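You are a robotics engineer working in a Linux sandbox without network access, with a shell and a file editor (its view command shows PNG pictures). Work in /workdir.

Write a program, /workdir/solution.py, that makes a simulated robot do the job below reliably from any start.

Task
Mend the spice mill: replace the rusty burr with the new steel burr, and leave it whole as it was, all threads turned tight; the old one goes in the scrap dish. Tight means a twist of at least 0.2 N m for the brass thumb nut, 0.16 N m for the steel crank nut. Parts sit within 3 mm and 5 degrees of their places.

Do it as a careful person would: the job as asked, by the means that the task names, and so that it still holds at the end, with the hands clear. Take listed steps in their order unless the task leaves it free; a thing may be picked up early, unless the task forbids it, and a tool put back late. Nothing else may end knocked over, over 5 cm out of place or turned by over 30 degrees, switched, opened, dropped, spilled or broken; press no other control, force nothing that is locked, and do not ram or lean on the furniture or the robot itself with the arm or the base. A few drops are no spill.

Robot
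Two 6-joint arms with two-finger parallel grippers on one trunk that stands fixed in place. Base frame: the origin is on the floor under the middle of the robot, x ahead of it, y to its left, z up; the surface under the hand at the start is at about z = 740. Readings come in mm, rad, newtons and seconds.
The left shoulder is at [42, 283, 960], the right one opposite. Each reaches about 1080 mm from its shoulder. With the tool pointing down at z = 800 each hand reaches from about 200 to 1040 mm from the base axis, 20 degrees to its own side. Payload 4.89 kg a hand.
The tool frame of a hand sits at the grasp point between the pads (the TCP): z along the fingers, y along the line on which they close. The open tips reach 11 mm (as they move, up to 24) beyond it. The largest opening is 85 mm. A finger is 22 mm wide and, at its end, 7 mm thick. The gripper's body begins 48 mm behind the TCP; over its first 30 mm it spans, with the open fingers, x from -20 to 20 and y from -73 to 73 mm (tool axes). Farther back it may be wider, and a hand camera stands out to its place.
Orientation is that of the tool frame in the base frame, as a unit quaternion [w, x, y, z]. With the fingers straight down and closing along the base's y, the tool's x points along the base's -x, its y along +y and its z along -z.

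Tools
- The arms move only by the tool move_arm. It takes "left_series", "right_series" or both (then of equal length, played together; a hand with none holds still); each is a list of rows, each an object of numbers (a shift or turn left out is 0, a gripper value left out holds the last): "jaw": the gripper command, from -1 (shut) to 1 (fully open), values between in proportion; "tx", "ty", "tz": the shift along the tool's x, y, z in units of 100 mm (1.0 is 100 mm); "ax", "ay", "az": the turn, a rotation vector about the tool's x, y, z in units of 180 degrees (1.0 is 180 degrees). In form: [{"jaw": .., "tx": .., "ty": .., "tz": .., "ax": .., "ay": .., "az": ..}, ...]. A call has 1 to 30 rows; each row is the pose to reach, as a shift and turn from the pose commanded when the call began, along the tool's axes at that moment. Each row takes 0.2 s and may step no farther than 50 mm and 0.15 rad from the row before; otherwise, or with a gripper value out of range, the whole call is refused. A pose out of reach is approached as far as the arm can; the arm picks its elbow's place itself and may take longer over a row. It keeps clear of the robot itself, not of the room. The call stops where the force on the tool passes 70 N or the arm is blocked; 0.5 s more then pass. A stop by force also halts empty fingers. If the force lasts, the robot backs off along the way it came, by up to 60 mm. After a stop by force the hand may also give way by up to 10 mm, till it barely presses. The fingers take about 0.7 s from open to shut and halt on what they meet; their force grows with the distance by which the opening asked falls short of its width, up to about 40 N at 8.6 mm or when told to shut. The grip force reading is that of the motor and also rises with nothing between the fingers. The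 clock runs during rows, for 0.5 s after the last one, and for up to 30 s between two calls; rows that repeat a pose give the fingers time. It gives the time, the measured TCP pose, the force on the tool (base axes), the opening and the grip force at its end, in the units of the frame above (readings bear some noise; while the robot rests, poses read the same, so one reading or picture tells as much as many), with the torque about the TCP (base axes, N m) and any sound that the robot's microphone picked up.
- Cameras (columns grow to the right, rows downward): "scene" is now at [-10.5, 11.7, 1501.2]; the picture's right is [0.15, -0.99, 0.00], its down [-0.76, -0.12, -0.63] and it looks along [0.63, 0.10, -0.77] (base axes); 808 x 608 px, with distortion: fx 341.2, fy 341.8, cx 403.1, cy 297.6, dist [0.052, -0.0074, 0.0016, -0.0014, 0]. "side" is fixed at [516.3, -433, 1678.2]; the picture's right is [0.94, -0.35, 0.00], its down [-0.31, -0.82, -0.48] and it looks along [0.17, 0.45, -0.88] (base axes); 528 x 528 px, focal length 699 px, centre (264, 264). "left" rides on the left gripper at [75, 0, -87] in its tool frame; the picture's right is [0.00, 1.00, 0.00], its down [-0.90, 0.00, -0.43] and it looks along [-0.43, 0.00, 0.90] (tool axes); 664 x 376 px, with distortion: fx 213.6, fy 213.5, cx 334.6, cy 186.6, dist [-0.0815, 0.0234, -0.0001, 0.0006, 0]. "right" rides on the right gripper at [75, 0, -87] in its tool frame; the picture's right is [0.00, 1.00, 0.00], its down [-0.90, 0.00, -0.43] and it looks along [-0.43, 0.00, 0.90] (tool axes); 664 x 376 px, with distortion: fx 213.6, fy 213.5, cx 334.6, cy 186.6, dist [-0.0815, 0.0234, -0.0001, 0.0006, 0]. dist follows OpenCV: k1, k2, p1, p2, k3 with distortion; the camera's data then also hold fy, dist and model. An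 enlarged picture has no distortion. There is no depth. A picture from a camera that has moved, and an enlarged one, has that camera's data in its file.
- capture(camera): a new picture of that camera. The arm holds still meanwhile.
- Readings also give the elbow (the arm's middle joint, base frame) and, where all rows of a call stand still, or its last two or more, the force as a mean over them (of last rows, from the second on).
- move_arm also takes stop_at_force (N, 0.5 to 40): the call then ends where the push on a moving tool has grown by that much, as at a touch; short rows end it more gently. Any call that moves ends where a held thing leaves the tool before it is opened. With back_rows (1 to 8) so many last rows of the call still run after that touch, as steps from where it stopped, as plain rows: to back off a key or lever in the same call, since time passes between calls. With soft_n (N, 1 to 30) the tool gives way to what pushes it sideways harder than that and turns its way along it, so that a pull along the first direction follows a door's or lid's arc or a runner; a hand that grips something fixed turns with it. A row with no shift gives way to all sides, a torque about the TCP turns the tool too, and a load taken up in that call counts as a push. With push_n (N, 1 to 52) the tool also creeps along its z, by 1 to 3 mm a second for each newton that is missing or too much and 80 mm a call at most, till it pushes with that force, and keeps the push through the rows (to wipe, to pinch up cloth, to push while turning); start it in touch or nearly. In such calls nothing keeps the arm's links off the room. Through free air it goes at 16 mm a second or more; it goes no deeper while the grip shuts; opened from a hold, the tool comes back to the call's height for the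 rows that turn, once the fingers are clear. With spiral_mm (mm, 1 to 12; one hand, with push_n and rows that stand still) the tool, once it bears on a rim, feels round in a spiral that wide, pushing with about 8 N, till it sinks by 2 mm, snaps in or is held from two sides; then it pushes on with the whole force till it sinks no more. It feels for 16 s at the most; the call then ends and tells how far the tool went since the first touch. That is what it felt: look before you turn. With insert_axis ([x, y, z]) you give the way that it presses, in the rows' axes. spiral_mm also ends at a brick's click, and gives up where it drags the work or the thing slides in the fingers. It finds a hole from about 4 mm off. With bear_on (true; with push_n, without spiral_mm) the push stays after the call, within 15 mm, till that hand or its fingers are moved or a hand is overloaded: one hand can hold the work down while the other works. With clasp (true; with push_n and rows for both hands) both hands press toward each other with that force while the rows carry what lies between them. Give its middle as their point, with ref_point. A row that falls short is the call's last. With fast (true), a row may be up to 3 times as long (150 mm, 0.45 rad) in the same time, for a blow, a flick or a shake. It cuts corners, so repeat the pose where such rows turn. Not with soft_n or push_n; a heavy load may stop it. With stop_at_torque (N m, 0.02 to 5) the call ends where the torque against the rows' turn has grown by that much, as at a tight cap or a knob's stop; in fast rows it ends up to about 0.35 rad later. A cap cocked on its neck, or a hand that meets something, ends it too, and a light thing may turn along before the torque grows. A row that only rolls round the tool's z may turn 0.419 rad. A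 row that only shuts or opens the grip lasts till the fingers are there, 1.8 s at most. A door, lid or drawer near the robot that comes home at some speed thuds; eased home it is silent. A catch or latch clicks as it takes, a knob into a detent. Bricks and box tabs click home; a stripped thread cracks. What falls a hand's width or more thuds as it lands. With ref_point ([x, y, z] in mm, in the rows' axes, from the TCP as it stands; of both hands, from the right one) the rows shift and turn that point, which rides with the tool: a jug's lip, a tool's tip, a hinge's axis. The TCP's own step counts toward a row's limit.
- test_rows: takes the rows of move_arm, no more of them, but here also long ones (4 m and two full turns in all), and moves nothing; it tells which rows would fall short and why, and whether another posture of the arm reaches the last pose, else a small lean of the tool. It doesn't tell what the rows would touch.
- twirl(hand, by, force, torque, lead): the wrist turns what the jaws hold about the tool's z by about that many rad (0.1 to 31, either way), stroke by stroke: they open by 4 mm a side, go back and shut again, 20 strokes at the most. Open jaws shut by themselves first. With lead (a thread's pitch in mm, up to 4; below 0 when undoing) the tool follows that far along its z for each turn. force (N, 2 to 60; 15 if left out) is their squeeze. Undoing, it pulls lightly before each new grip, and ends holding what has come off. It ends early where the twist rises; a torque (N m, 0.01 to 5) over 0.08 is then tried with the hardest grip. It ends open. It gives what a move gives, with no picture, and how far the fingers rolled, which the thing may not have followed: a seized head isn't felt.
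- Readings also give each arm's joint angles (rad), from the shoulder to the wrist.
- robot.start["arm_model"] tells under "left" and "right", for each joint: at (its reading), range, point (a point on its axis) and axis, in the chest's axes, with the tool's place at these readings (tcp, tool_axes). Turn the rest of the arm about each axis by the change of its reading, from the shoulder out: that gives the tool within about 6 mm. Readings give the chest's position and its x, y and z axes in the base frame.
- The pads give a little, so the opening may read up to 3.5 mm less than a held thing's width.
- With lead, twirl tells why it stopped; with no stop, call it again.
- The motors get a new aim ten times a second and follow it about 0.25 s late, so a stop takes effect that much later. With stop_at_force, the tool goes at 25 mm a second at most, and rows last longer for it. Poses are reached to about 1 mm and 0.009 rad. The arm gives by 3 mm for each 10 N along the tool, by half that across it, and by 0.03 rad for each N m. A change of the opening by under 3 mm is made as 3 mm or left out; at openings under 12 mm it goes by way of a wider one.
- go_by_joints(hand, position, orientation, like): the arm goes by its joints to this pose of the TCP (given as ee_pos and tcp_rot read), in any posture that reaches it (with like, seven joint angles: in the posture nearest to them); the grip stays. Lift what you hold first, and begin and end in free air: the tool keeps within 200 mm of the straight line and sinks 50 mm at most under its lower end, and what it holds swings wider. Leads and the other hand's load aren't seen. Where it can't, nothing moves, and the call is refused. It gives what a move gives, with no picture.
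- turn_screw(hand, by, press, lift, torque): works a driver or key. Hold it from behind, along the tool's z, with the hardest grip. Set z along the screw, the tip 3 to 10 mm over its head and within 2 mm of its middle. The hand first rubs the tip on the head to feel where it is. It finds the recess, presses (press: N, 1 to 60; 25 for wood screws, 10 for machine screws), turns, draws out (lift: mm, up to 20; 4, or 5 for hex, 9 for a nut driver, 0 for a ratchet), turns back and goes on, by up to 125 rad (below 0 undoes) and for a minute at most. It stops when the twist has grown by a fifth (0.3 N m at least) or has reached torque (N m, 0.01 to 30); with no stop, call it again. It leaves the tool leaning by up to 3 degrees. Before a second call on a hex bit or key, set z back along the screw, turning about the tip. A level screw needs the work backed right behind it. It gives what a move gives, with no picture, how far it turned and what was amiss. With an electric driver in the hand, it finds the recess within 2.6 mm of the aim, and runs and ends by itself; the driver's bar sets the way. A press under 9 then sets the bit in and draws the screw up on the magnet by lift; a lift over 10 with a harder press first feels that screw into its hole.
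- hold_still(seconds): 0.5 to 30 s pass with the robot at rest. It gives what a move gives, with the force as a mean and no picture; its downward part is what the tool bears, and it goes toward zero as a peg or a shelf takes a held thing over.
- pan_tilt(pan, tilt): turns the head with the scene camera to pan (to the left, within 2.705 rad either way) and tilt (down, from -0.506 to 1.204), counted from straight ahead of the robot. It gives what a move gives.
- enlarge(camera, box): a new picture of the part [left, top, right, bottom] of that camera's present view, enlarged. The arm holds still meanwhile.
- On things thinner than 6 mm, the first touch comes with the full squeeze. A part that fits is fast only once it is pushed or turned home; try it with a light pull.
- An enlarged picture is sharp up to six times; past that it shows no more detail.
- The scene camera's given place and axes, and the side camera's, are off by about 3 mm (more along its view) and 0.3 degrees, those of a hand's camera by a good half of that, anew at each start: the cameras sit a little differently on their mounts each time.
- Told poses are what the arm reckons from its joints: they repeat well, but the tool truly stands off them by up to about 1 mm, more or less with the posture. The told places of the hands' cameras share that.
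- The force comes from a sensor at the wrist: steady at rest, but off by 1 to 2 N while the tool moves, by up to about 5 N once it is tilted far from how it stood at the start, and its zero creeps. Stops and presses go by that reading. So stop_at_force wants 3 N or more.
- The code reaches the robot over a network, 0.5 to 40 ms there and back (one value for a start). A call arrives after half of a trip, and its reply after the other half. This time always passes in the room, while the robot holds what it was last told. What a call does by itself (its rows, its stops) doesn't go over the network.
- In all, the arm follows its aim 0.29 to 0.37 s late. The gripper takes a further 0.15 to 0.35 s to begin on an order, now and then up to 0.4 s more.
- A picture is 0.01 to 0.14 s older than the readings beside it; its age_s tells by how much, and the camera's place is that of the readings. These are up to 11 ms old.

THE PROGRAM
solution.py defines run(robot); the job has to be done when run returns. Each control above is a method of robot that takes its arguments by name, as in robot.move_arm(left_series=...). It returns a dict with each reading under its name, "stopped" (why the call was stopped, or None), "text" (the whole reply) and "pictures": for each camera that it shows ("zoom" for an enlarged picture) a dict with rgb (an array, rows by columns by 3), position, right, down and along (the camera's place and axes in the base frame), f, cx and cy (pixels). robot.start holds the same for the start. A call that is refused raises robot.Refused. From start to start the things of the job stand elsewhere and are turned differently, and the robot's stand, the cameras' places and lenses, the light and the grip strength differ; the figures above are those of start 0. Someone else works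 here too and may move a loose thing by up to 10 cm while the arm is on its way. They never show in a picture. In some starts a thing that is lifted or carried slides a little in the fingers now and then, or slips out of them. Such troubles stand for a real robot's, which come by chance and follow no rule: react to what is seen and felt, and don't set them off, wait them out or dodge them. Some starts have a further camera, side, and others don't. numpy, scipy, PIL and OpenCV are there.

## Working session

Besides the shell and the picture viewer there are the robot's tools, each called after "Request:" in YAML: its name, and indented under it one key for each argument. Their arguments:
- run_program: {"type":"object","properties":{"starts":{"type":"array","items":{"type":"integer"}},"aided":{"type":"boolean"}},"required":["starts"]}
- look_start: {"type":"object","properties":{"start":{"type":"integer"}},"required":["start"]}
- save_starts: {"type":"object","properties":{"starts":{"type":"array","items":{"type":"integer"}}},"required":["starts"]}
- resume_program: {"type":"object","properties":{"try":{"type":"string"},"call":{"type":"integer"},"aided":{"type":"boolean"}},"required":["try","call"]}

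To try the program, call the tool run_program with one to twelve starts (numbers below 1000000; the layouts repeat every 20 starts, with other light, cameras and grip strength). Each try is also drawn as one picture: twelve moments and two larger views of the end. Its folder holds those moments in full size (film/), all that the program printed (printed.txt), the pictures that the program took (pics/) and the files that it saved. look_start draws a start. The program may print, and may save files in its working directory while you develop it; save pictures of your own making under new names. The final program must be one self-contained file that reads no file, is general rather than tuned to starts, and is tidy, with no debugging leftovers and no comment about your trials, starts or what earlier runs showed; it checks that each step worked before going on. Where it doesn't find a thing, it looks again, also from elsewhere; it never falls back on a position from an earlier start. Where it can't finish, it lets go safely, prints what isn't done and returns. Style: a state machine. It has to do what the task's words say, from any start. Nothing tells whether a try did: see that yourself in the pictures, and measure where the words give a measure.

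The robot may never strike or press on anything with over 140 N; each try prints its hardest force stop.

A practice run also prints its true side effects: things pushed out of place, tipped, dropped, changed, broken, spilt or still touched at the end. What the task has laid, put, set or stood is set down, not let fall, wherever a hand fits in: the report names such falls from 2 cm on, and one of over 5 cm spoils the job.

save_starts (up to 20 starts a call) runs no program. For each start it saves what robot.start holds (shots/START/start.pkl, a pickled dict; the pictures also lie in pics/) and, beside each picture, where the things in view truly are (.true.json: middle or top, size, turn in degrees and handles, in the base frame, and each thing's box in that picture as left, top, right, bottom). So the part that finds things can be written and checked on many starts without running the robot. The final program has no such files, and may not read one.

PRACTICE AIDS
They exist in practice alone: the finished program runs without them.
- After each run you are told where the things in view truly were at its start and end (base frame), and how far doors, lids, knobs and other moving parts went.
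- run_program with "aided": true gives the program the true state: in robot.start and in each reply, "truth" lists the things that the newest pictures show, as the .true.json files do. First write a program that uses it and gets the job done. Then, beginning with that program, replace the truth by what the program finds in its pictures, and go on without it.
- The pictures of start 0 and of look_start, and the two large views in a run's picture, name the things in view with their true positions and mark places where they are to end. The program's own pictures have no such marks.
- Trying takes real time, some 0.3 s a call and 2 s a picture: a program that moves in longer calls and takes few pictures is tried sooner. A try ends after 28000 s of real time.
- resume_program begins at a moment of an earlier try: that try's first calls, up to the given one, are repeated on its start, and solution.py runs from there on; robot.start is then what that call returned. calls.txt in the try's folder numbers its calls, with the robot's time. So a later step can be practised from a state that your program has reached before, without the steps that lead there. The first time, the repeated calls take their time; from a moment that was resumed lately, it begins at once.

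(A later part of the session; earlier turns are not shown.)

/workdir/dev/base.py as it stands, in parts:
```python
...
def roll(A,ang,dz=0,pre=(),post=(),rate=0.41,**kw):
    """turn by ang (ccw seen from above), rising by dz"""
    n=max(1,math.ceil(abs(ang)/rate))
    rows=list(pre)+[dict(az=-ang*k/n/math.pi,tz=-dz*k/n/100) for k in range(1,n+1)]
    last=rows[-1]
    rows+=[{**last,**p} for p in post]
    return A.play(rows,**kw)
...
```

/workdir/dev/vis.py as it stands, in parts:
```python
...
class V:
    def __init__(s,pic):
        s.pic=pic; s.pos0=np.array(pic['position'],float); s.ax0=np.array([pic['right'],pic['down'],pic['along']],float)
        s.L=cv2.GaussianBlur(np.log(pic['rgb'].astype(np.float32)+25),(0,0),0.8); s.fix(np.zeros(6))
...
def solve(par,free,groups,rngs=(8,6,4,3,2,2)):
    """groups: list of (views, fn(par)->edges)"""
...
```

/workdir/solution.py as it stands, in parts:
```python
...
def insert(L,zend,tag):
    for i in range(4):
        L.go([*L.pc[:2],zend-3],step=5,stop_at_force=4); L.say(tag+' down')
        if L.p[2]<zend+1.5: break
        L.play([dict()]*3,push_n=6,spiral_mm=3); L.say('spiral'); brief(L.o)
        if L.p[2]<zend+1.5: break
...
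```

View /workdir/view/a.png

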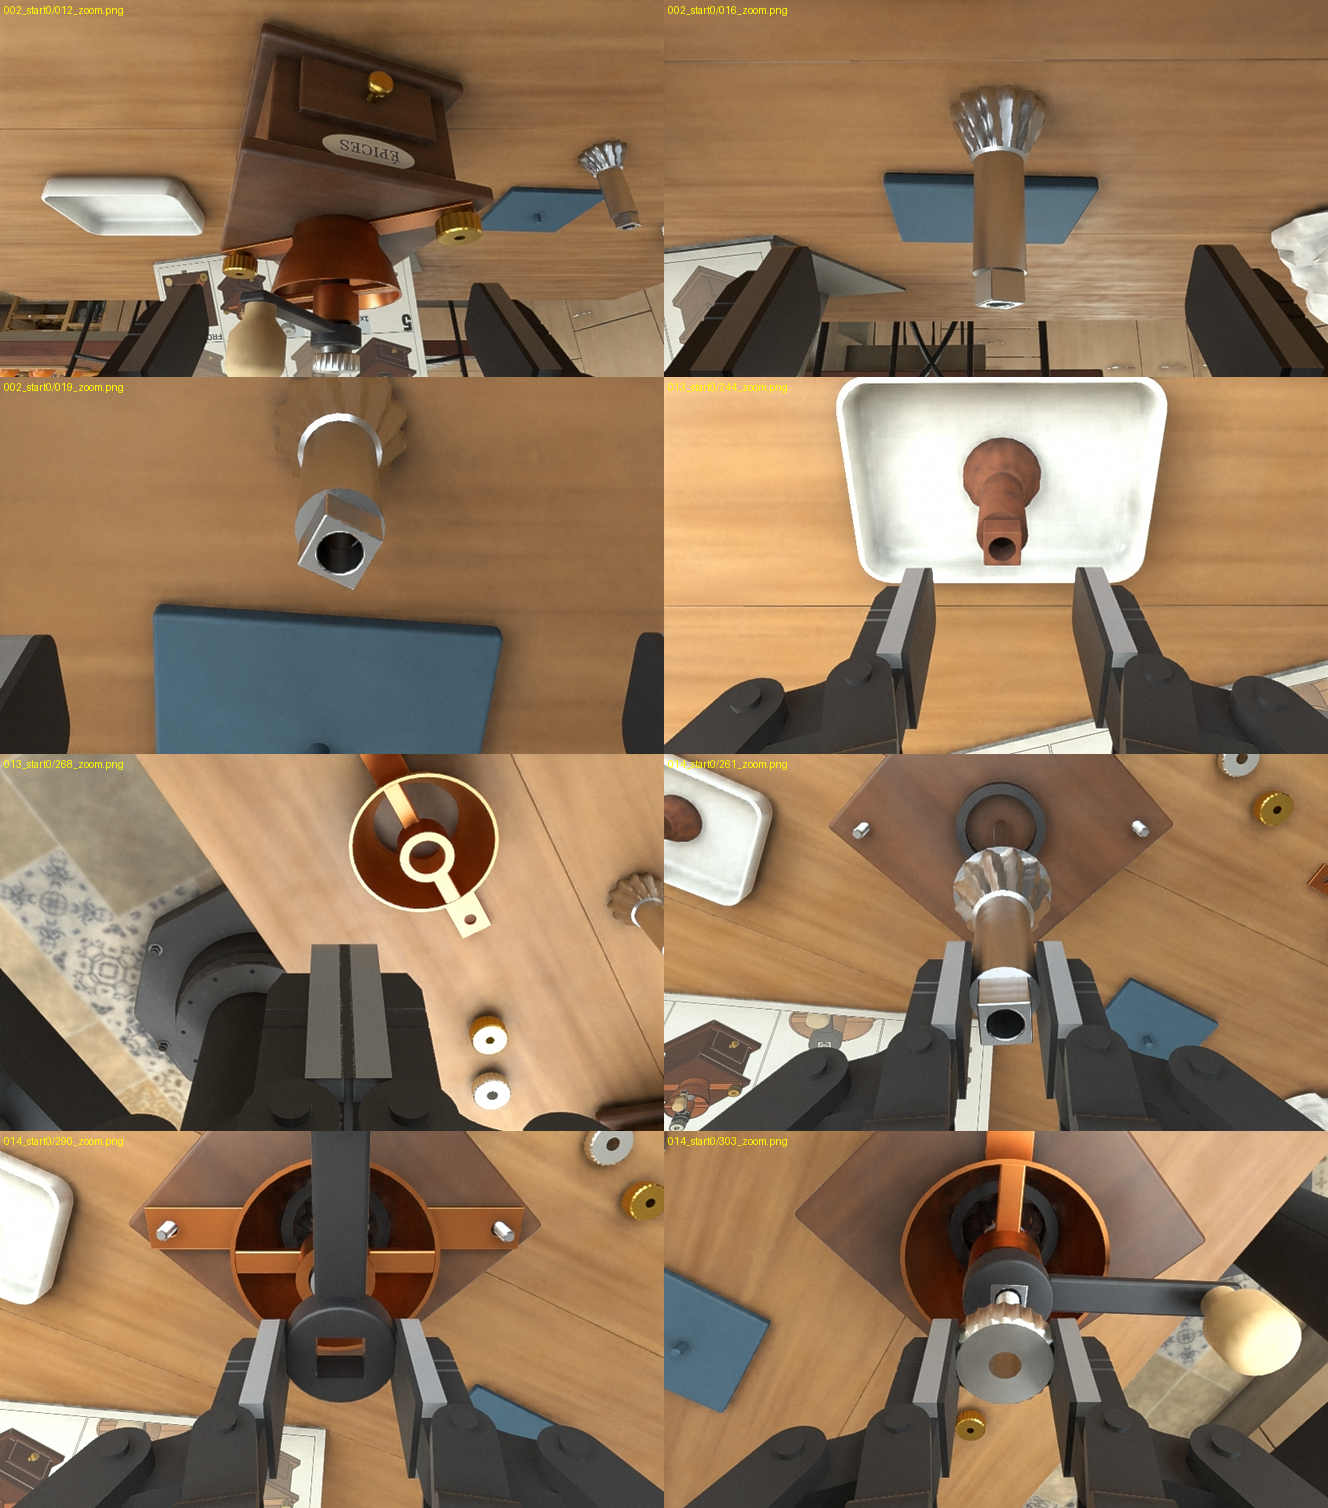

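View /workdir/runs/002_start0/pics/003_zoom.png

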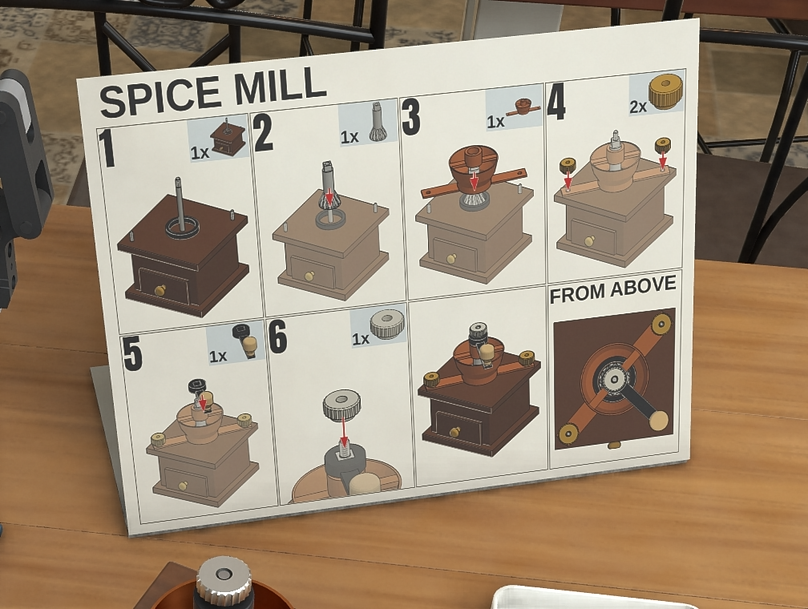

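```bash
mkdir -p /workdir/dev/parts; cd /workdir; cat > dev/parts/10_geometry.py <<'E'
import math
from dataclasses import dataclass, field

import cv2
import numpy as np
from scipy import ndimage
from scipy.spatial.transform import Rotation

TABLE_Z = 740.0
UP = np.array([0.0, 0.0, 1.0])


# ---------------------------------------------------------------- poses

def pose(x=0.0, y=0.0, z=0.0, yaw=0.0, pitch=0.0, roll=0.0):
    """A 4 x 4 pose that rolls about x, pitches about y, yaws about z and shifts."""
    result = np.eye(4)
    result[:3, :3] = Rotation.from_euler("ZYX", [yaw, pitch, roll]).as_matrix()
    result[:3, 3] = x, y, z
    return result


def twist(shift, turn):
    """The pose with this shift and this rotation vector."""
    result = pose(*shift)
    result[:3, :3] = Rotation.from_rotvec(turn).as_matrix()
    return result


def turn_of(frame):
    return Rotation.from_matrix(frame[:3, :3]).as_rotvec()


def inverse(frame):
    return np.linalg.inv(frame)


def carry(frame, points):
    return np.asarray(points) @ frame[:3, :3].T + frame[:3, 3]


def yaw_of(frame):
    return math.atan2(frame[1, 0], frame[0, 0])


def tilt_of(frame):
    return math.acos(np.clip(frame[2, 2], -1, 1))


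def apart(first, second):
    """Level distance between two poses."""
    return float(np.linalg.norm(first[:2, 3] - second[:2, 3]))


def wrap(angle, period=math.tau):
    return (angle + period / 2) % period - period / 2


def unit(vectors):
    return vectors / np.maximum(np.linalg.norm(vectors, axis=-1, keepdims=True), 1e-9)


def spread(length, step, least=1):
    """Evenly spaced fractions of a length, about one for each step."""
    count = max(least, round(length / step))
    return (np.arange(count) + 0.5) / count


def line(start, end, step):
    """Points along a straight edge, each with the edge's direction."""
    way = np.subtract(end, start)
    points = start + spread(np.linalg.norm(way), step)[:, None] * way
    return np.hstack([points, np.broadcast_to(unit(way), points.shape)])


# ---------------------------------------------------------------- solids

class Block:
    """A box. The weight tells how far its edges can be trusted in a picture."""

    def __init__(self, x, y, z, weight=1.0):
        spans = [(-span, span) if np.isscalar(span) else span for span in (x, y, z)]
        self.low, self.high = np.array(spans, float).T
        self.weight = weight

    def edges(self, eye, step):
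        corners = np.array([np.where(side, self.high, self.low) for side in np.ndindex(2, 2, 2)])
        return np.vstack([line(corners[k], corners[k | bit], step)
                          for k in range(8) for bit in (1, 2, 4) if not k & bit])

    def hides(self, points, rays):
        rays = np.where(np.abs(rays) < 1e-9, 1e-9, rays)
        near, far = (self.low + 0.2 - points) / rays, (self.high - 0.2 - points) / rays
        return np.maximum(near, far).min(1) > np.maximum(np.minimum(near, far).max(1), 0)

    def distance(self, points):
        outside = np.maximum(self.low - points, points - self.high)
        return np.linalg.norm(np.maximum(outside, 0), axis=1) + np.minimum(outside.max(1), 0)


class Lathe:
    """A closed profile of (radius, height) corners, turned about z."""

    def __init__(self, *profile, weight=1.0, smooth=False):
        self.start = np.array(profile, float)
        self.way = np.roll(self.start, -1, axis=0) - self.start
        self.normal = unit(self.way[:, ::-1] * [1, -1])
        self.level = (self.normal * self.start).sum(1)
        self.weight, self.smooth = weight, smooth

    def edges(self, eye, step):
        found = [np.empty((0, 6))]
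        off_axis, bearing = math.hypot(eye[0], eye[1]), math.atan2(eye[1], eye[0])
        for (r, z), (dr, dz), (nr, nz), level in zip(self.start, self.way, self.normal, self.level):
            if r > 0 and not self.smooth:
                angle = math.tau * spread(math.tau * r, step, least=8)
                c, s = np.cos(angle), np.sin(angle)
                found.append(np.column_stack([r * c, r * s, 0 * c + z, -s, c, 0 * c]))
            if r + dr + r > 0 and abs(level - nz * eye[2]) < abs(nr) * off_axis:
                half = math.acos((level - nz * eye[2]) / (nr * off_axis))
                for angle in (bearing - half, bearing + half):
                    out = np.array([math.cos(angle), math.sin(angle), 0])
                    found.append(line(r * out + z * UP, (r + dr) * out + (z + dz) * UP, step))
        return np.vstack(found)

    def hides(self, points, rays):
        (x, y, z), (dx, dy, dz) = points.T[..., None], rays.T[..., None]
        nr, nz = self.normal.T
        rest = self.level - nz * z
        a = nr ** 2 * (dx * dx + dy * dy) - (nz * dz) ** 2
        b = nr ** 2 * (x * dx + y * dy) + rest * nz * dz
        square = b * b - a * (nr ** 2 * (x * x + y * y) - rest ** 2)
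        root = np.sqrt(np.maximum(square, 0))
        t = (np.stack([root, -root]) - b) / np.where(np.abs(a) < 1e-9, 1e-9, a)
        dr = np.hypot(x + t * dx, y + t * dy) - self.start[:, 0]
        dh = z + t * dz - self.start[:, 1]
        along = (dr * self.way[:, 0] + dh * self.way[:, 1]) / (self.way ** 2).sum(1)
        on_face = (np.abs(dr * nr + dh * nz) < 1e-3) & (along >= 0) & (along <= 1)
        return (on_face & (t > 0.5)).any((0, 2))

    def distance(self, points):
        offset = np.column_stack([np.hypot(points[:, 0], points[:, 1]), points[:, 2]])[:, None] - self.start
        along = np.clip((offset * self.way).sum(2) / (self.way ** 2).sum(1), 0, 1)
        return np.linalg.norm(offset - along[..., None] * self.way, axis=2).min(1)


def ring(inner, outer, low, high, weight=1.0):
    return Lathe((inner, low), (outer, low), (outer, high), (inner, high), weight=weight)


def shape(*items):
    """A shape is a list of (solid, pose); a bare solid stands at the origin."""
    return [item if isinstance(item, tuple) else (item, np.eye(4)) for item in items]


def placed(solids, frame):
    return [(solid, frame @ own) for solid, own in solids]


def distance_to(solids, points):
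    """How far each point is from the nearest solid."""
    gaps = [solid.distance(carry(inverse(own), points)) for solid, own in solids]
    return np.min(gaps, axis=0) if gaps else np.full(len(points), np.inf)


def hidden(solids, points, eye):
    """Which points can't be seen from the eye."""
    result = np.zeros(len(points), bool)
    rays = unit(eye - points)
    for solid, own in solids:
        rest = ~result
        result[rest] = solid.hides((points[rest] - own[:3, 3]) @ own[:3, :3], rays[rest] @ own[:3, :3])
    return result
E
cat > dev/parts/20_models.py <<'E'


# ---------------------------------------------------------------- the things of the job
# Millimetres, with z up from each thing's foot. The mill's studs and the hopper's tabs lie along y.

STUD_Y = 82.3
PLATE_TOP, SPINDLE_TOP = 102.0, 193.0
CASE = pose(yaw=math.pi / 4)

MILL = shape(
    (Block(74.5, 74.5, (1, 11), 0.2), CASE),
    (Block(63.0, 63.0, (11, 92), 0.2), CASE),
    (Block(74.9, 74.9, (92, 100), 0.5), CASE),
    ring(20.9, 26.6, 102, 108.9),
    Lathe((0, 102), (4, 102), (4, 192), (0, 193)),
    *[(Lathe((0, 102), (3, 102), (3, 116), (0, 117)), pose(y=y)) for y in (-STUD_Y, STUD_Y)])

BURR = shape(
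    Lathe((4.6, 0), (18.5, 0), (11.2, 22), (4.6, 22), weight=0.4),
    Lathe((4.6, 22), (9.5, 22), (9.5, 66.6), (4.6, 66.6), weight=0.7),
    Block(6.35, 6.35, (66.6, 77), 1.5),
    ring(0, 4.6, 76.9, 77, 1.0))

HOPPER = shape(
    Lathe((27.5, 0), (30, 0), (30, 12), (43, 45.5), (41.1, 45.5), (27.5, 12)),
    ring(10.1, 15.1, 38, 63),
    *[(solid, pose(yaw=yaw)) for yaw in (0, math.pi) for solid in (
        Block(5, (14, 40), (38, 41.4), 0.5),
        Block(11, (28, 93), (0, 2.5)))],
    *[(ring(0, 3.8, 2.4, 2.5, 0.5), pose(y=y)) for y in (-STUD_Y, STUD_Y)])

CRANK = shape(
    ring(0, 15.7, 0, 11),
    Block(6.62, 6.62, (10.9, 11)),
    Block((14, 78), 6.9, (0, 3.8)),
    (Lathe((0, 4), (7.5, 4), (7.5, 12), (13, 21), (13, 32), (9, 36), (0, 36), weight=0.3), pose(x=78)))

STEEL_NUT = shape(ring(4, 13.7, 4, 14), ring(4, 10, 0, 4, 0.5))
BRASS_NUT = shape(ring(3, 12.8, 0, 16))

DISH = shape(
    *[(Block(58, (45, 50), (0, 25)), pose(yaw=yaw)) for yaw in (0, math.pi)],
    *[(Block((65, 70), 38, (0, 25)), pose(yaw=yaw)) for yaw in (0, math.pi)],
    Block(66, 46, (0, 4), 0.0))

BOARD = shape(Block(55, 50, (0, 7.5)), ring(0, 3.5, 8, 20, 0.5))

LEAFLET = shape(*[(Block(210, 0.5, (0, 282)), pose(yaw=yaw) @ pose(y=-96, roll=-0.347)) for yaw in (0, math.pi)])


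def tip_reach(opening):
    """How far the finger tips stand beyond the TCP."""
    return float(np.interp(opening, [0, 30, 60, 85], [24.5, 23.5, 19, 11]))


def gripper(opening):
    """Fingers and palm in the tool frame."""
    tip, pad = tip_reach(opening), opening / 2
    finger = (Block(11, (pad, pad + 7), (tip - 38, tip)),
              Block(13, (pad + 5, pad + 16), (tip - 46, tip - 11)),
              Block(19, (max(pad - 5, 0), pad + 30), (-78, tip - 38)))
    return shape(*[(solid, pose(yaw=yaw)) for yaw in (0, math.pi) for solid in finger],
                 Block(20, 45, (-78, -48)))
E
cat > dev/parts/30_vision.py <<'E'


# ---------------------------------------------------------------- seeing

class View:
    """A picture as a pinhole camera, with the strength and direction of its edges."""

    def __init__(self, picture, mount=None, screens=()):
        self.f = float(picture["f"])
        self.centre = np.array([picture["cx"], picture["cy"]], float)
        self.rgb = np.ascontiguousarray(picture["rgb"], np.uint8)
        if picture.get("dist") is not None:
            lens = np.array([[self.f, 0, picture["cx"]], [0, picture["fy"], picture["cy"]], [0, 0, 1]])
            pinhole = lens.copy()
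            pinhole[1, 1] = self.f
            self.rgb = cv2.undistort(self.rgb, lens, np.array(picture["dist"], float), None, pinhole)
        self.told = np.eye(4)
        self.told[:3, :3] = Rotation.from_matrix(
            np.array([picture["right"], picture["down"], picture["along"]]).T).as_matrix()
        self.told[:3, 3] = picture["position"]
        self.mount = np.eye(4) if mount is None else mount
        self.screens = list(screens)

        tone = cv2.GaussianBlur(np.log(self.rgb.astype(np.float32) + 25), (0, 0), 0.8)
        gx, gy = (cv2.Sobel(tone, cv2.CV_32F, *order, scale=1 / 8) for order in ((1, 0), (0, 1)))
        self.energy = np.dstack([(gx * gx - gy * gy).sum(2), (2 * gx * gy).sum(2)])
        self.grain = max(0.012, 2.5 * math.sqrt(np.median(np.linalg.norm(self.energy, axis=2))))
        self.blurred = {}

    @property
    def frame(self):
        return self.told @ self.mount

    @property
    def eye(self):
        return self.frame[:3, 3]

    def local(self, points):
        return carry(inverse(self.frame), points)

    def pixels(self, points):
        local = self.local(points)
        return local[..., :2] / np.maximum(local[..., 2:], 1) * self.f + self.centre

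    def shows(self, pixels, margin=3):
        return ((pixels > margin) & (pixels < np.array(self.rgb.shape[1::-1]) - 1 - margin)).all(-1)

    def pixel_size(self, point):
        return max(self.local(point)[2], 30) / self.f

    def soft_edges(self, blur):
        """Edge directions as doubled angles, alike for weak and strong edges, and spread by so many pixels."""
        blur = 1.3 ** round(math.log(max(blur, 0.7), 1.3))
        if blur not in self.blurred:
            strength = np.linalg.norm(self.energy, axis=2, keepdims=True)
            soft = cv2.GaussianBlur(self.energy / (strength + self.grain ** 2), (0, 0), blur)
            soft *= math.hypot(1, blur / 1.5)
            self.blurred[blur] = soft / np.maximum(np.linalg.norm(soft, axis=2, keepdims=True), 1)
        return self.blurred[blur]


def sample(image, pixels):
    """Reads an image at a two-dimensional array of pixels."""
    return cv2.remap(image, pixels.astype(np.float32), None, cv2.INTER_LINEAR)


def doubled(normals):
    return np.column_stack([normals[:, 0] ** 2 - normals[:, 1] ** 2, 2 * normals[:, 0] * normals[:, 1]])


def outline(solids, view, step, others=()):
    """The edges of placed solids that face the camera: points, normals in the picture, weights."""
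    eye, found, weights = view.eye, [], []
    for solid, own in solids:
        if solid.weight > 0:
            edges = solid.edges(carry(inverse(own), eye), step)
            found.append(np.hstack([carry(own, edges[:, :3]), edges[:, 3:] @ own[:3, :3].T]))
            weights.append(np.full(len(edges), solid.weight))
    edges, weights = np.vstack(found), np.concatenate(weights)
    seen = (view.local(edges[:, :3])[:, 2] > 20) & ~hidden([*solids, *others], edges[:, :3], eye)
    points, ways = edges[seen, :3], edges[seen, 3:]
    across = view.pixels(points + 0.1 * ways) - view.pixels(points)
    lengths = np.linalg.norm(np.cross(ways, unit(points - eye)), axis=1)
    return points, unit(across[:, ::-1] * [1, -1]), weights[seen] * lengths


def snap(view, points, normals, reach):
    """For each point: how far along its normal the likeliest edge lies, in pixels, and how clear it is."""
    offsets = np.arange(-math.ceil(reach) - 1, math.ceil(reach) + 2.0)
    energy = sample(view.energy, view.pixels(points)[:, None] + normals[:, None] * offsets[:, None])
    strength = np.sqrt(np.maximum((energy * doubled(normals)[:, None]).sum(2), 0))
    before, middle, after = strength[:, :-2], strength[:, 1:-1], strength[:, 2:]
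    exact = offsets[1:-1] + 0.5 * (before - after) / np.minimum(before - 2 * middle + after, -1e-9)
    clear = ((middle >= before) & (middle >= after)) * middle ** 2 / (middle ** 2 + view.grain ** 2)
    best = (clear * np.exp(-(offsets[1:-1] / reach) ** 2)).argmax(1)
    rows = np.arange(len(points))
    clear = clear[rows, best]
    return np.where(clear > 0, exact[rows, best], 0), clear


@dataclass
class Match:
    """A pose of a shape, and the share of its visible edges that the pictures bear out."""
    pose: np.ndarray
    support: float = 0.0


ON_TABLE = (50, 50, 0.01, 0.0001, 0.0001, 1.0)
MOUNT_PLAY = (2.0, 2.0, 2.0, 0.004, 0.004, 0.004)


def fit(solids, start, views, reach, play=ON_TABLE, others=(), axes=None, mount=None):
    """Refines a pose until the shape's edges lie on those of the pictures.

    reach is the error of the start in mm. play is the expected error of shift and turn, along the
    base's axes or the given ones. A mount that the views share is refined in place along with it.
    """
    axes = np.eye(3) if axes is None else axes
    stiffness = 1 / np.square([*play, *(MOUNT_PLAY if mount is not None else [1e-6] * 6)])
    change, current = np.zeros(12), start
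    if mount is not None:
        change[6:] = *mount[:3, 3], *turn_of(mount)
    rounds = [reach * 0.6 ** k for k in range(max(1, round(math.log(reach / 0.7, 1 / 0.6))))] + [0.7, 0.7]
    for width in rounds:
        slopes, errors, weights, slack, total, matched = [], [], [], [], 1e-9, 0.0
        for view in views:
            size = view.pixel_size(current[:3, 3])
            step = max(4 * size, 1.2, width)
            points, normals, weight = outline(placed(solids, current), view, step, [*others, *view.screens])
            inside = view.shows(view.pixels(points))
            if inside.sum() < 4:
                continue
            points, normals, weight = points[inside], normals[inside], weight[inside]
            offset, clear = snap(view, points, normals, max(width / size, 2.0))
            local = view.local(points)
            across = np.column_stack([normals, -(normals * local[:, :2]).sum(1) / local[:, 2]])
            in_base = across @ view.frame[:3, :3].T
            slopes.append(np.hstack([in_base @ axes, np.cross(points - current[:3, 3], in_base) @ axes,
                                     -across, -np.cross(local, across)]))
            errors.append(offset * local[:, 2] / view.f)
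            noise = math.hypot(0.25, 0.6 * size)
            weights.append(weight * clear * 0.3 / noise ** 2)
            slack.append(np.full(len(points), max(noise, 0.4 * width)))
            total += weight.sum()
            matched += (weight * clear * np.exp(-0.5 * (errors[-1] / (1.5 * noise)) ** 2)).sum()
        if not slopes:
            return Match(start)
        slopes, errors, weights, slack = map(np.concatenate, (slopes, errors, weights, slack))
        move = np.zeros(12)
        for scale in (3, 2, 1, 1, 1):
            trust = weights / (1 + ((errors - slopes @ move) / (scale * slack)) ** 2)
            move = np.linalg.solve((slopes.T * trust) @ slopes + np.diag(stiffness),
                                   (slopes.T * trust) @ errors - stiffness * change)
        change += move
        current = twist(start[:3, 3] + axes @ change[:3], axes @ change[3:6])
        current[:3, :3] = current[:3, :3] @ start[:3, :3]
        if mount is not None:
            mount[:] = twist(change[6:9], change[9:])
    return Match(current, matched / total)


def guesses(solids, rests, views, area, step, others=(), count=6):
    """The likeliest poses of a shape on a grid over the area (x from, x to, y from, y to), in any rest."""
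    found = []
    tile = max(140, 24 * step)
    for low_x in np.arange(area[0], area[1], tile):
        for low_y in np.arange(area[2], area[3], tile):
            grid = np.mgrid[low_x:min(low_x + tile, area[1]):step, low_y:min(low_y + tile, area[3]):step]
            spots = np.column_stack([grid[0].ravel(), grid[1].ravel(), np.zeros(grid[0].size)])
            middle = spots.mean(0)
            free = distance_to(others, spots + (TABLE_Z + 14) * UP) > 3
            for rest in rests:
                at = pose(*middle) @ rest
                votes, total = np.zeros(len(spots)), np.zeros(len(spots))
                for view in views:
                    if not view.shows(view.pixels(at[:3, 3]), -tile / view.pixel_size(at[:3, 3])):
                        continue
                    points, normals, weight = outline(placed(solids, at), view, 2.5 * step)
                    if len(points) < 4:
                        continue
                    local = (view.local(points).astype(np.float32)
                             + ((spots - middle) @ view.frame[:3, :3]).astype(np.float32)[:, None])
                    pixels = local[..., :2] * (view.f / np.maximum(local[..., 2:], 1)) + view.centre.astype("f")
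                    soft = sample(view.soft_edges(0.5 * step / view.pixel_size(at[:3, 3])), pixels)
                    votes += soft.reshape(len(spots), -1) @ (doubled(normals) * weight[:, None]).ravel() / weight.sum()
                    total += view.shows(view.pixels(spots - middle + at[:3, 3]))
                score = votes / np.sqrt(np.maximum(total, 1)) * free
                for _ in range(2):
                    best = score.argmax()
                    found.append((score[best], pose(*spots[best]) @ rest))
                    score[np.linalg.norm(spots - spots[best], axis=1) < 4 * step] = 0
    chosen = []
    for score, guess in sorted(found, key=lambda item: -item[0]):
        if len(chosen) < count and sum(apart(guess, other) < 4 * step for other in chosen) < 2:
            chosen.append(guess)
    return chosen


def search(solids, rests, views, area, step, others=(), play=ON_TABLE, count=6):
    """The best matches of a shape within the area, the best first."""
    matches = [fit(solids, guess, views, 1.5 * step, play, others)
               for guess in guesses(solids, rests, views, area, step, others, count)]
    return sorted(matches, key=lambda match: -match.support)


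def around(frame, radius):
    return frame[0, 3] - radius, frame[0, 3] + radius, frame[1, 3] - radius, frame[1, 3] + radius


def yaws(rest, period, step):
    """A rest pose in all its turns on the table."""
    return [pose(yaw=yaw) @ rest for yaw in period * (spread(period, step) - 0.5)]
E
cat > dev/lib.py <<'E'
import glob, json, pickle, time, sys, os
from PIL import Image
_src=''.join(open(f).read() for f in sorted(glob.glob('/workdir/dev/parts/*.py')))
exec(compile(_src,'src','exec'))
open('/tmp/src.py','w').write(_src)
np.set_printoptions(suppress=True,linewidth=200,precision=2)
def load(path):
    d=json.load(open(path.replace('.png','.json'))); d['rgb']=np.array(Image.open(path).convert('RGB')); return d
def tool_of(pic):
    C=np.eye(4); C[:3,:3]=np.array([pic['right'],pic['down'],pic['along']]).T; C[:3,3]=pic['position']
    M=np.eye(4); M[:3,:3]=np.array([[0,1,0],unit(np.array([-.9023,0,-.4310])),unit(np.array([-.4310,0,.9023]))]).T; M[:3,3]=75,0,-87
    return C@inverse(M)
def overlay(view,items,scale=1.0,others=(),crop=None):
    im=cv2.resize(view.rgb,None,fx=scale,fy=scale,interpolation=cv2.INTER_CUBIC)
    cols=[(0,255,0),(255,0,255),(0,255,255),(255,0,0),(0,0,255),(255,255,0)]
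    for k,sol in enumerate(items):
        P,n,w=outline(sol,view,max(1,4*view.pixel_size(sol[0][1][:3,3])/scale),[*others,*[s for s in view.screens if not any(s[0] is t[0] for t in sol)]])
        for u in view.pixels(P):
            if abs(u).max()<3000: cv2.circle(im,tuple(int(round(a*16)) for a in ((u+.5)*scale-.5)),11,cols[k%6],-1,cv2.LINE_AA,4)
    if crop is not None:
        c=(view.pixels(np.array(crop[0],float))*scale).astype(int); h=crop[1]
        im=cv2.copyMakeBorder(im,2*h,2*h,2*h,2*h,cv2.BORDER_CONSTANT); c=np.clip(c,-h,np.array(im.shape[1::-1])-3*h)
        im=im[c[1]+h:c[1]+3*h,c[0]+h:c[0]+3*h]
    return im
def sheet(ims,out='/workdir/view/a.png',cols=2):
    h=max(i.shape[0] for i in ims); w=max(i.shape[1] for i in ims)
    ims=[cv2.copyMakeBorder(i,0,h-i.shape[0],0,w-i.shape[1],cv2.BORDER_CONSTANT) for i in ims]
    while len(ims)%cols: ims.append(ims[0]*0)
    Image.fromarray(np.vstack([np.hstack(ims[i:i+cols]) for i in range(0,len(ims),cols)])).save(out)
def show(T): return '(%.1f %.1f %.1f yaw %.1f tilt %.1f)'%(*T[:3,3],math.degrees(yaw_of(T)),math.degrees(tilt_of(T)))
def truth(n):
    out={}
    for f in glob.glob(f'/workdir/shots/{n}/pics/*.true.json'):
        for t in json.load(open(f))['things']: out.setdefault(t['name'],t)
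    return out
R=math.radians
E
cat > dev/t1.py <<'E'
import sys; sys.path.insert(0,'/workdir/dev')
from lib import *
par=json.load(open('dev/par.json'))
mount=np.eye(4)
Z=lambda run,*ns,op=85:[View(p,mount,placed(gripper(op),tool_of(p))) for p in [load(f'runs/{run}_start0/pics/{n:03d}_zoom.png') for n in ns]]
vs=Z('013',248,250,252,op=35)
t=time.time(); m=fit(MILL,pose(525,77,740,R(26)),vs,4,mount=mount); print(show(m.pose),m.support,mount[:3,3],turn_of(mount)*200,time.time()-t)
mill=pose(527,77,740,R(26))
full=MILL+placed(HOPPER,pose(z=102))+placed(BURR,pose(z=102))+placed(CRANK,pose(z=168.6,yaw=math.pi))+placed(STEEL_NUT,pose(z=180))+placed(BRASS_NUT,pose(0,STUD_Y,105))+placed(BRASS_NUT,pose(0,-STUD_Y,105))
v2=Z('002',12,8,16)
m2=fit(full,mill,v2[:2],4); print(show(m2.pose),m2.support)
sc=[View(load('runs/002_start0/pics/%03d_zoom.png'%n)) for n in (2,3)]
things=[placed(full,m2.pose),placed(DISH,pose(657,-152,740,R(-90))),placed(BOARD,pose(684,320,740,R(-94))),placed(LEAFLET,pose(894,5,740,R(-71))),placed(BURR,pose(571.9,326.4,740,R(-26)))]
v3=Z('014',290,op=31)[0]
sheet([overlay(v2[0],things+[v2[0].screens],1.2),overlay(v2[1],things+[v2[1].screens],1.2),overlay(v3,[v3.screens],1.2),overlay(vs[0],[placed(MILL,m.pose),vs[0].screens],1.2),overlay(sc[0],things,0.85),overlay(sc[1],things,0.75)])
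E
python3 dev/t1.py
```

```text
(526.6 78.8 740.0 yaw 25.8 tilt 0.0) 0.8675254646992059 [-1.43  0.05  0.38] [-0.24  0.38  0.28] 0.08583617210388184
(527.9 78.3 740.0 yaw 25.6 tilt 0.0) 0.6323522744467808
```

View /workdir/view/a.png

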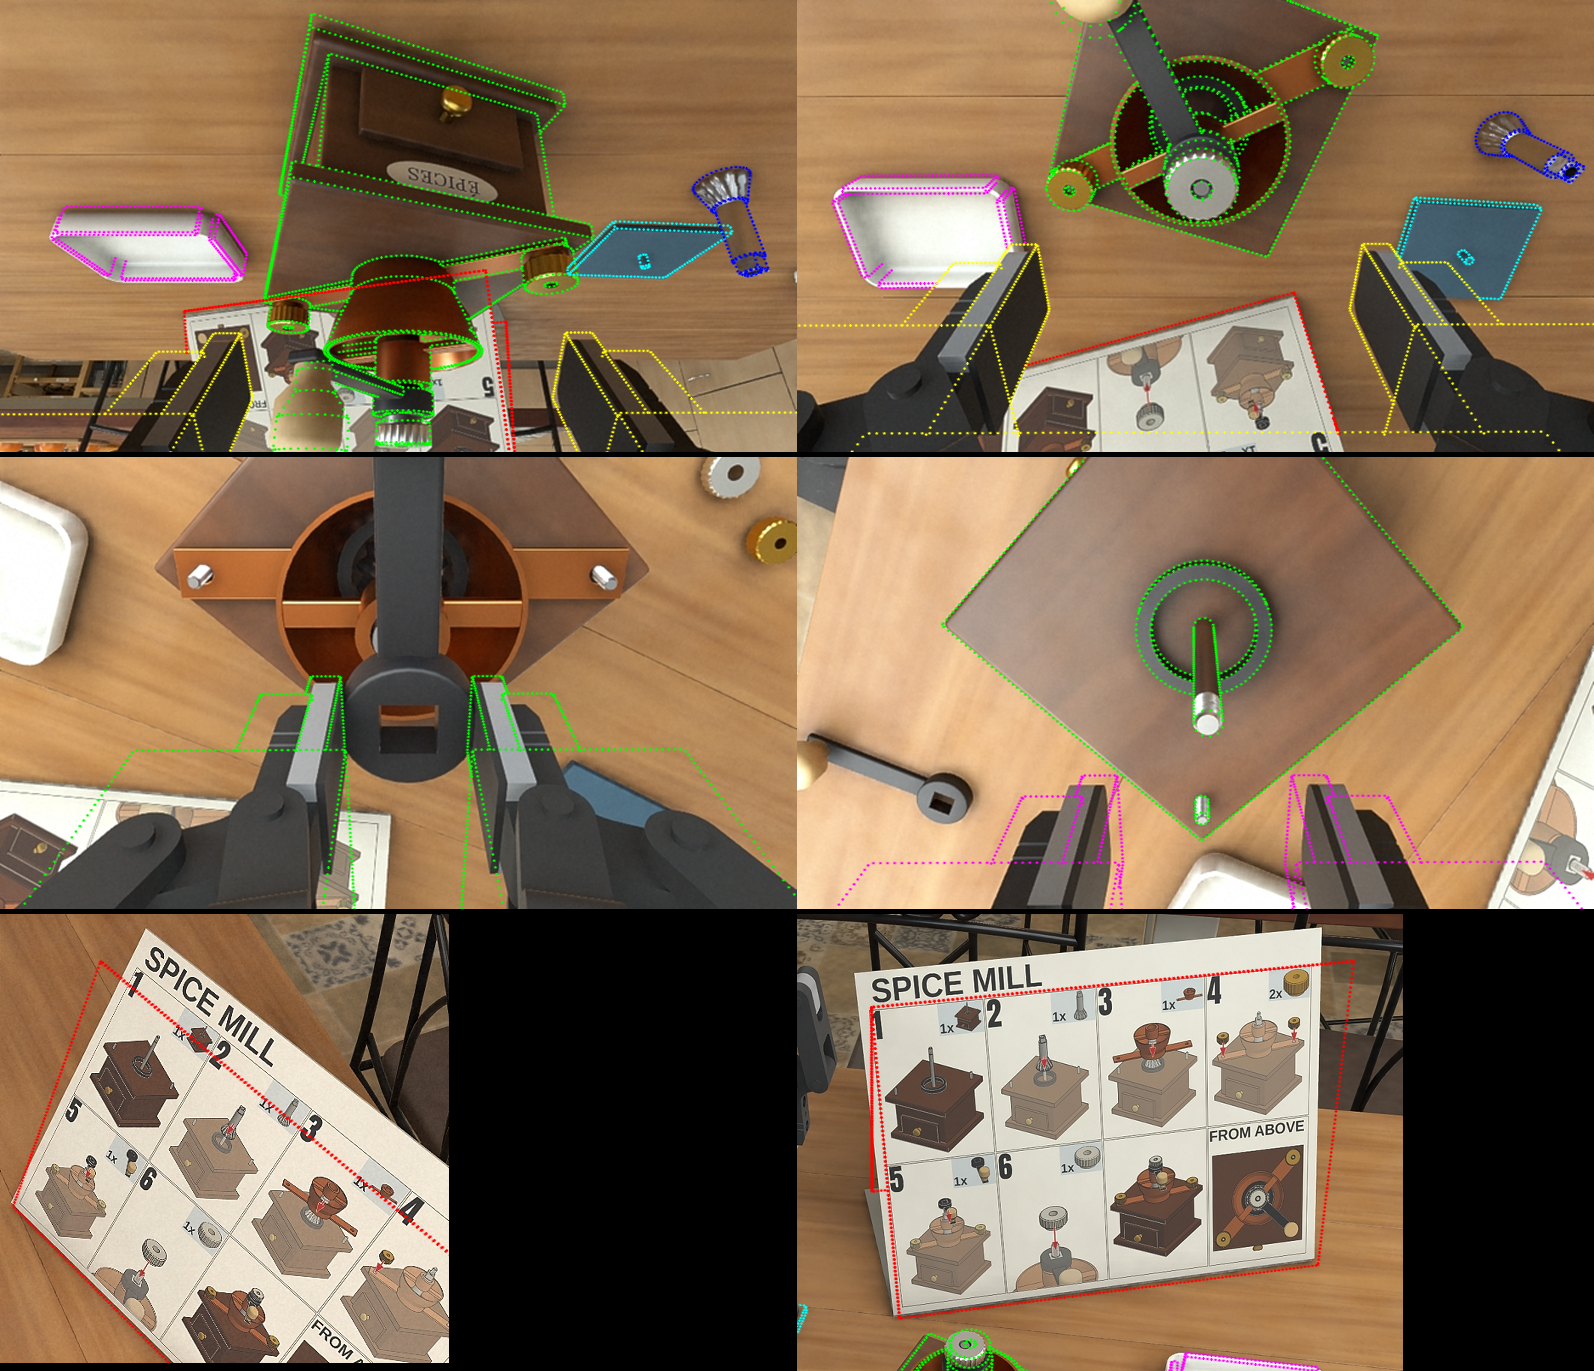

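```bash
cd /workdir; cat > dev/t2.py <<'E'
import sys; sys.path.insert(0,'/workdir/dev')
from lib import *
side,scene=[View(load('runs/002_start0/pics/%03d_zoom.png'%n)) for n in (2,3)]
def ray(v,uv): return v.eye,unit(v.frame[:3,:3]@np.r_[(np.array(uv)-v.centre)/v.f,1])
def tri(*rs):
    A=sum(np.eye(3)-np.outer(d,d) for o,d in rs); b=sum((np.eye(3)-np.outer(d,d))@o for o,d in rs); return np.linalg.solve(A,b)
L=inverse(pose(894,5,740,R(-71)))
TL=tri(ray(side,(147/.85,17/.85)),ray(scene,(77,79))); BL=tri(ray(side,(13/.85,288/.85)),ray(scene,(128,535)))
print(carry(L,TL),carry(L,BL))
for uv,z in(((699,18),TL[2]),((690,460),BL[2]),((91,367),740)):
    o,d=ray(scene,uv); print(carry(L,o+d*(z-o[2])/d[2]))
E
python3 dev/t2.py
```

```text
[-215.29   57.56  262.5 ] [-214.76  -91.9    -0.67]
[208.38  65.58 262.5 ]
[210.73 -87.08  -0.67]
[-216.4    99.87    0.  ]
```

```bash
cd /workdir; python3 - <<'E'
import re
p='dev/parts/20_models.py'; s=open(p).read()
s=s.replace("LEAFLET = shape(*[(Block(210, 0.5, (0, 282)), pose(yaw=yaw) @ pose(y=-96, roll=-0.347)) for yaw in (0, math.pi)])",
"LEAFLET = shape((Block(212, 0.5, (0, 303)), pose(y=-90, roll=-0.524)), Block(212, (-90, 100), (0, 1), 0.5))")
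open(p,'w').write(s)
E
cat > dev/t3.py <<'E'
import sys; sys.path.insert(0,'/workdir/dev')
from lib import *
mount=twist([-1.43,.05,.38],np.array([-.24,.38,.28])/200)
vs=[View(p,mount,placed(gripper(85),tool_of(p))) for p in [load('runs/002_start0/pics/012_zoom.png'),load('runs/002_start0/pics/008_zoom.png'),load('shots/0/pics/000_left.png')]]+[View(load('runs/012_start0/pics/201_zoom.png'))]
T=pose(527.7,78,740,R(25.7))
def sup(sol,oth):
    t=0;m=0
    for v in vs:
        P,n,w=outline(placed(sol,T),v,2,placed(oth,T)+v.screens); ok=v.shows(v.pixels(P))
        if ok.sum()<4: continue
        o,c=snap(v,P[ok],n[ok],3); t+=w[ok].sum(); m+=(w[ok]*c*np.exp(-.5*(o/0.8)**2)).sum()
    return m/t
for z0,z1 in((0,10),(1,11),(2,8),(2,12),(1,14)):
    print(z0,z1,[(h,round(sup([(Block(h,h,(z0,z1)),CASE)],MILL[1:3]),2)) for h in (68,69,70,71,72,73,74)])
print([(h,round(sup([(Block(h,h,(11,92)),CASE)],[MILL[2]]),2)) for h in range(56,68)])
print([(z,round(sup([(Block(74.9,74.9,(z,100)),CASE)],[MILL[1]]),2)) for z in range(88,98)])
E
python3 dev/t3.py
```

```text
0 10 [(68, np.float64(0.29)), (69, np.float64(0.27)), (70, np.float64(0.29)), (71, np.float64(0.34)), (72, np.float64(0.4)), (73, np.float64(0.35)), (74, np.float64(0.32))]
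1 11 [(68, np.float64(0.33)), (69, np.float64(0.23)), (70, np.float64(0.28)), (71, np.float64(0.35)), (72, np.float64(0.41)), (73, np.float64(0.38)), (74, np.float64(0.28))]
2 8 [(68, np.float64(0.38)), (69, np.float64(0.23)), (70, np.float64(0.18)), (71, np.float64(0.34)), (72, np.float64(0.45)), (73, np.float64(0.46)), (74, np.float64(0.3))]
2 12 [(68, np.float64(0.31)), (69, np.float64(0.28)), (70, np.float64(0.22)), (71, np.float64(0.37)), (72, np.float64(0.41)), (73, np.float64(0.4)), (74, np.float64(0.3))]
1 14 [(68, np.float64(0.35)), (69, np.float64(0.25)), (70, np.float64(0.22)), (71, np.float64(0.35)), (72, np.float64(0.42)), (73, np.float64(0.39)), (74, np.float64(0.31))]
[(56, np.float64(0.12)), (57, np.float64(0.22)), (58, np.float64(0.08)), (59, np.float64(0.08)), (60, np.float64(0.27)), (61, np.float64(0.33)), (62, np.float64(0.14)), (63, np.float64(0.09)), (64, np.float64(0.13)), (65, np.float64(0.22)), (66, np.float64(0.31)), (67, np.float64(0.13))]
[(88, np.float64(0.37)), (89, np.float64(0.38)), (90, np.float64(0.38)), (91, np.float64(0.39)), (92, np.float64(0.42)), (93, np.float64(0.44)), (94, np.float64(0.42)), (95, np.float64(0.4)), (96, np.float64(0.39)), (97, np.float64(0.39))]
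```

```bash
cd /workdir; sed -i 's/(Block(74.5, 74.5, (1, 11), 0.2), CASE)/(Block(72.3, 72.3, (2, 9), 0.2), CASE)/; s/(Block(63.0, 63.0, (11, 92), 0.2), CASE)/(Block(65.0, 65.0, (9, 93), 0.0), CASE)/; s/(Block(74.9, 74.9, (92, 100), 0.5), CASE)/(Block(74.9, 74.9, (93, 100), 0.5), CASE)/' dev/parts/20_models.py
cat > dev/t4.py <<'E'
import sys; sys.path.insert(0,'/workdir/dev')
from lib import *
full=MILL+placed(HOPPER,pose(z=102))+placed(STEEL_NUT,pose(z=180))+placed(BRASS_NUT,pose(0,STUD_Y,105))+placed(BRASS_NUT,pose(0,-STUD_Y,105))
flat=pose(z=740)
AREA=(250,950,-550,750)
def err(m,t,off,per): return '%5.1f mm %5.1f deg sup %.2f'%(np.linalg.norm(m.pose[:2,3]-t['centre'][:2]),math.degrees(wrap(yaw_of(m.pose)-R(t['yaw']+off),R(per))),m.support)
def second(ms): 
    o=[m.support for m in ms if apart(m.pose,ms[0].pose)>15]; return '(%.2f)'%(o[0] if o else 0)
for n in map(int,sys.argv[1:]):
    st=pickle.load(open(f'shots/{n}/start.pkl','rb')); tr=truth(n); P=st['pictures']
    vs=[View(P['scene'])]+[View(P[s],None,placed(gripper(85),tool_of(P[s]))) for s in('left','right')]
    t=time.time(); ms=search(full,yaws(flat,math.pi,0.13),vs,AREA,10); mill=ms[0]; t1=time.time()
    oth=placed(full,mill.pose)
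    ls=search(LEAFLET,yaws(flat,math.tau,0.07)[13:32],vs,(600,1200,-400,600),14,oth); t2=time.time()
    oth+=placed(LEAFLET,ls[0].pose)
    ds=search(DISH,yaws(flat,math.pi,0.15),vs,AREA,8,oth); t3=time.time()
    bs=search(BOARD,yaws(flat,math.pi,0.15),vs,AREA,8,oth+placed(DISH,ds[0].pose)); t4=time.time()
    print(n,'mill',err(mill,tr['wooden spice mill'],135,180),second(ms),'| leaf',err(ls[0],tr['spice mill leaflet'],0,360),second(ls),'| dish',err(ds[0],tr['scrap dish'],0,180),second(ds),'| board',err(bs[0],tr['spare part board'],0,180),second(bs),'t %.0f %.0f %.0f %.0f'%(t1-t,t2-t1,t3-t2,t4-t3),flush=True)
E
export OMP_NUM_THREADS=1 OPENBLAS_NUM_THREADS=1; python3 dev/t4.py 0 1 2 3 4 5 6 7 8 9 > /tmp/a.txt & python3 dev/t4.py 10 11 12 13 14 15 16 17 18 19 > /tmp/b.txt; wait; cat /tmp/a.txt /tmp/b.txt
```

```text
Traceback (most recent call last):
  File "/workdir/dev/t4.py", line 18, in <module>
    print(n,'mill',err(mill,tr['wooden spice mill'],135,180),second(ms),'| leaf',err(ls[0],tr['spice mill leaflet'],0,360),second(ls),'| dish',err(ds[0],tr['scrap dish'],0,180),second(ds),'| board',err(bs[0],tr['spare part board'],0,180),second(bs),'t %.0f %.0f %.0f %.0f'%(t1-t,t2-t1,t3-t2,t4-t3),flush=True)
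                                                                                           ~~^^^^^^^^^^^^^^^^^^^^^^
KeyError: 'spice mill leaflet'
Traceback (most recent call last):
  File "/workdir/dev/t4.py", line 18, in <module>
    print(n,'mill',err(mill,tr['wooden spice mill'],135,180),second(ms),'| leaf',err(ls[0],tr['spice mill leaflet'],0,360),second(ls),'| dish',err(ds[0],tr['scrap dish'],0,180),second(ds),'| board',err(bs[0],tr['spare part board'],0,180),second(bs),'t %.0f %.0f %.0f %.0f'%(t1-t,t2-t1,t3-t2,t4-t3),flush=True)
                                                                                           ~~^^^^^^^^^^^^^^^^^^^^^^
KeyError: 'spice mill leaflet'
```

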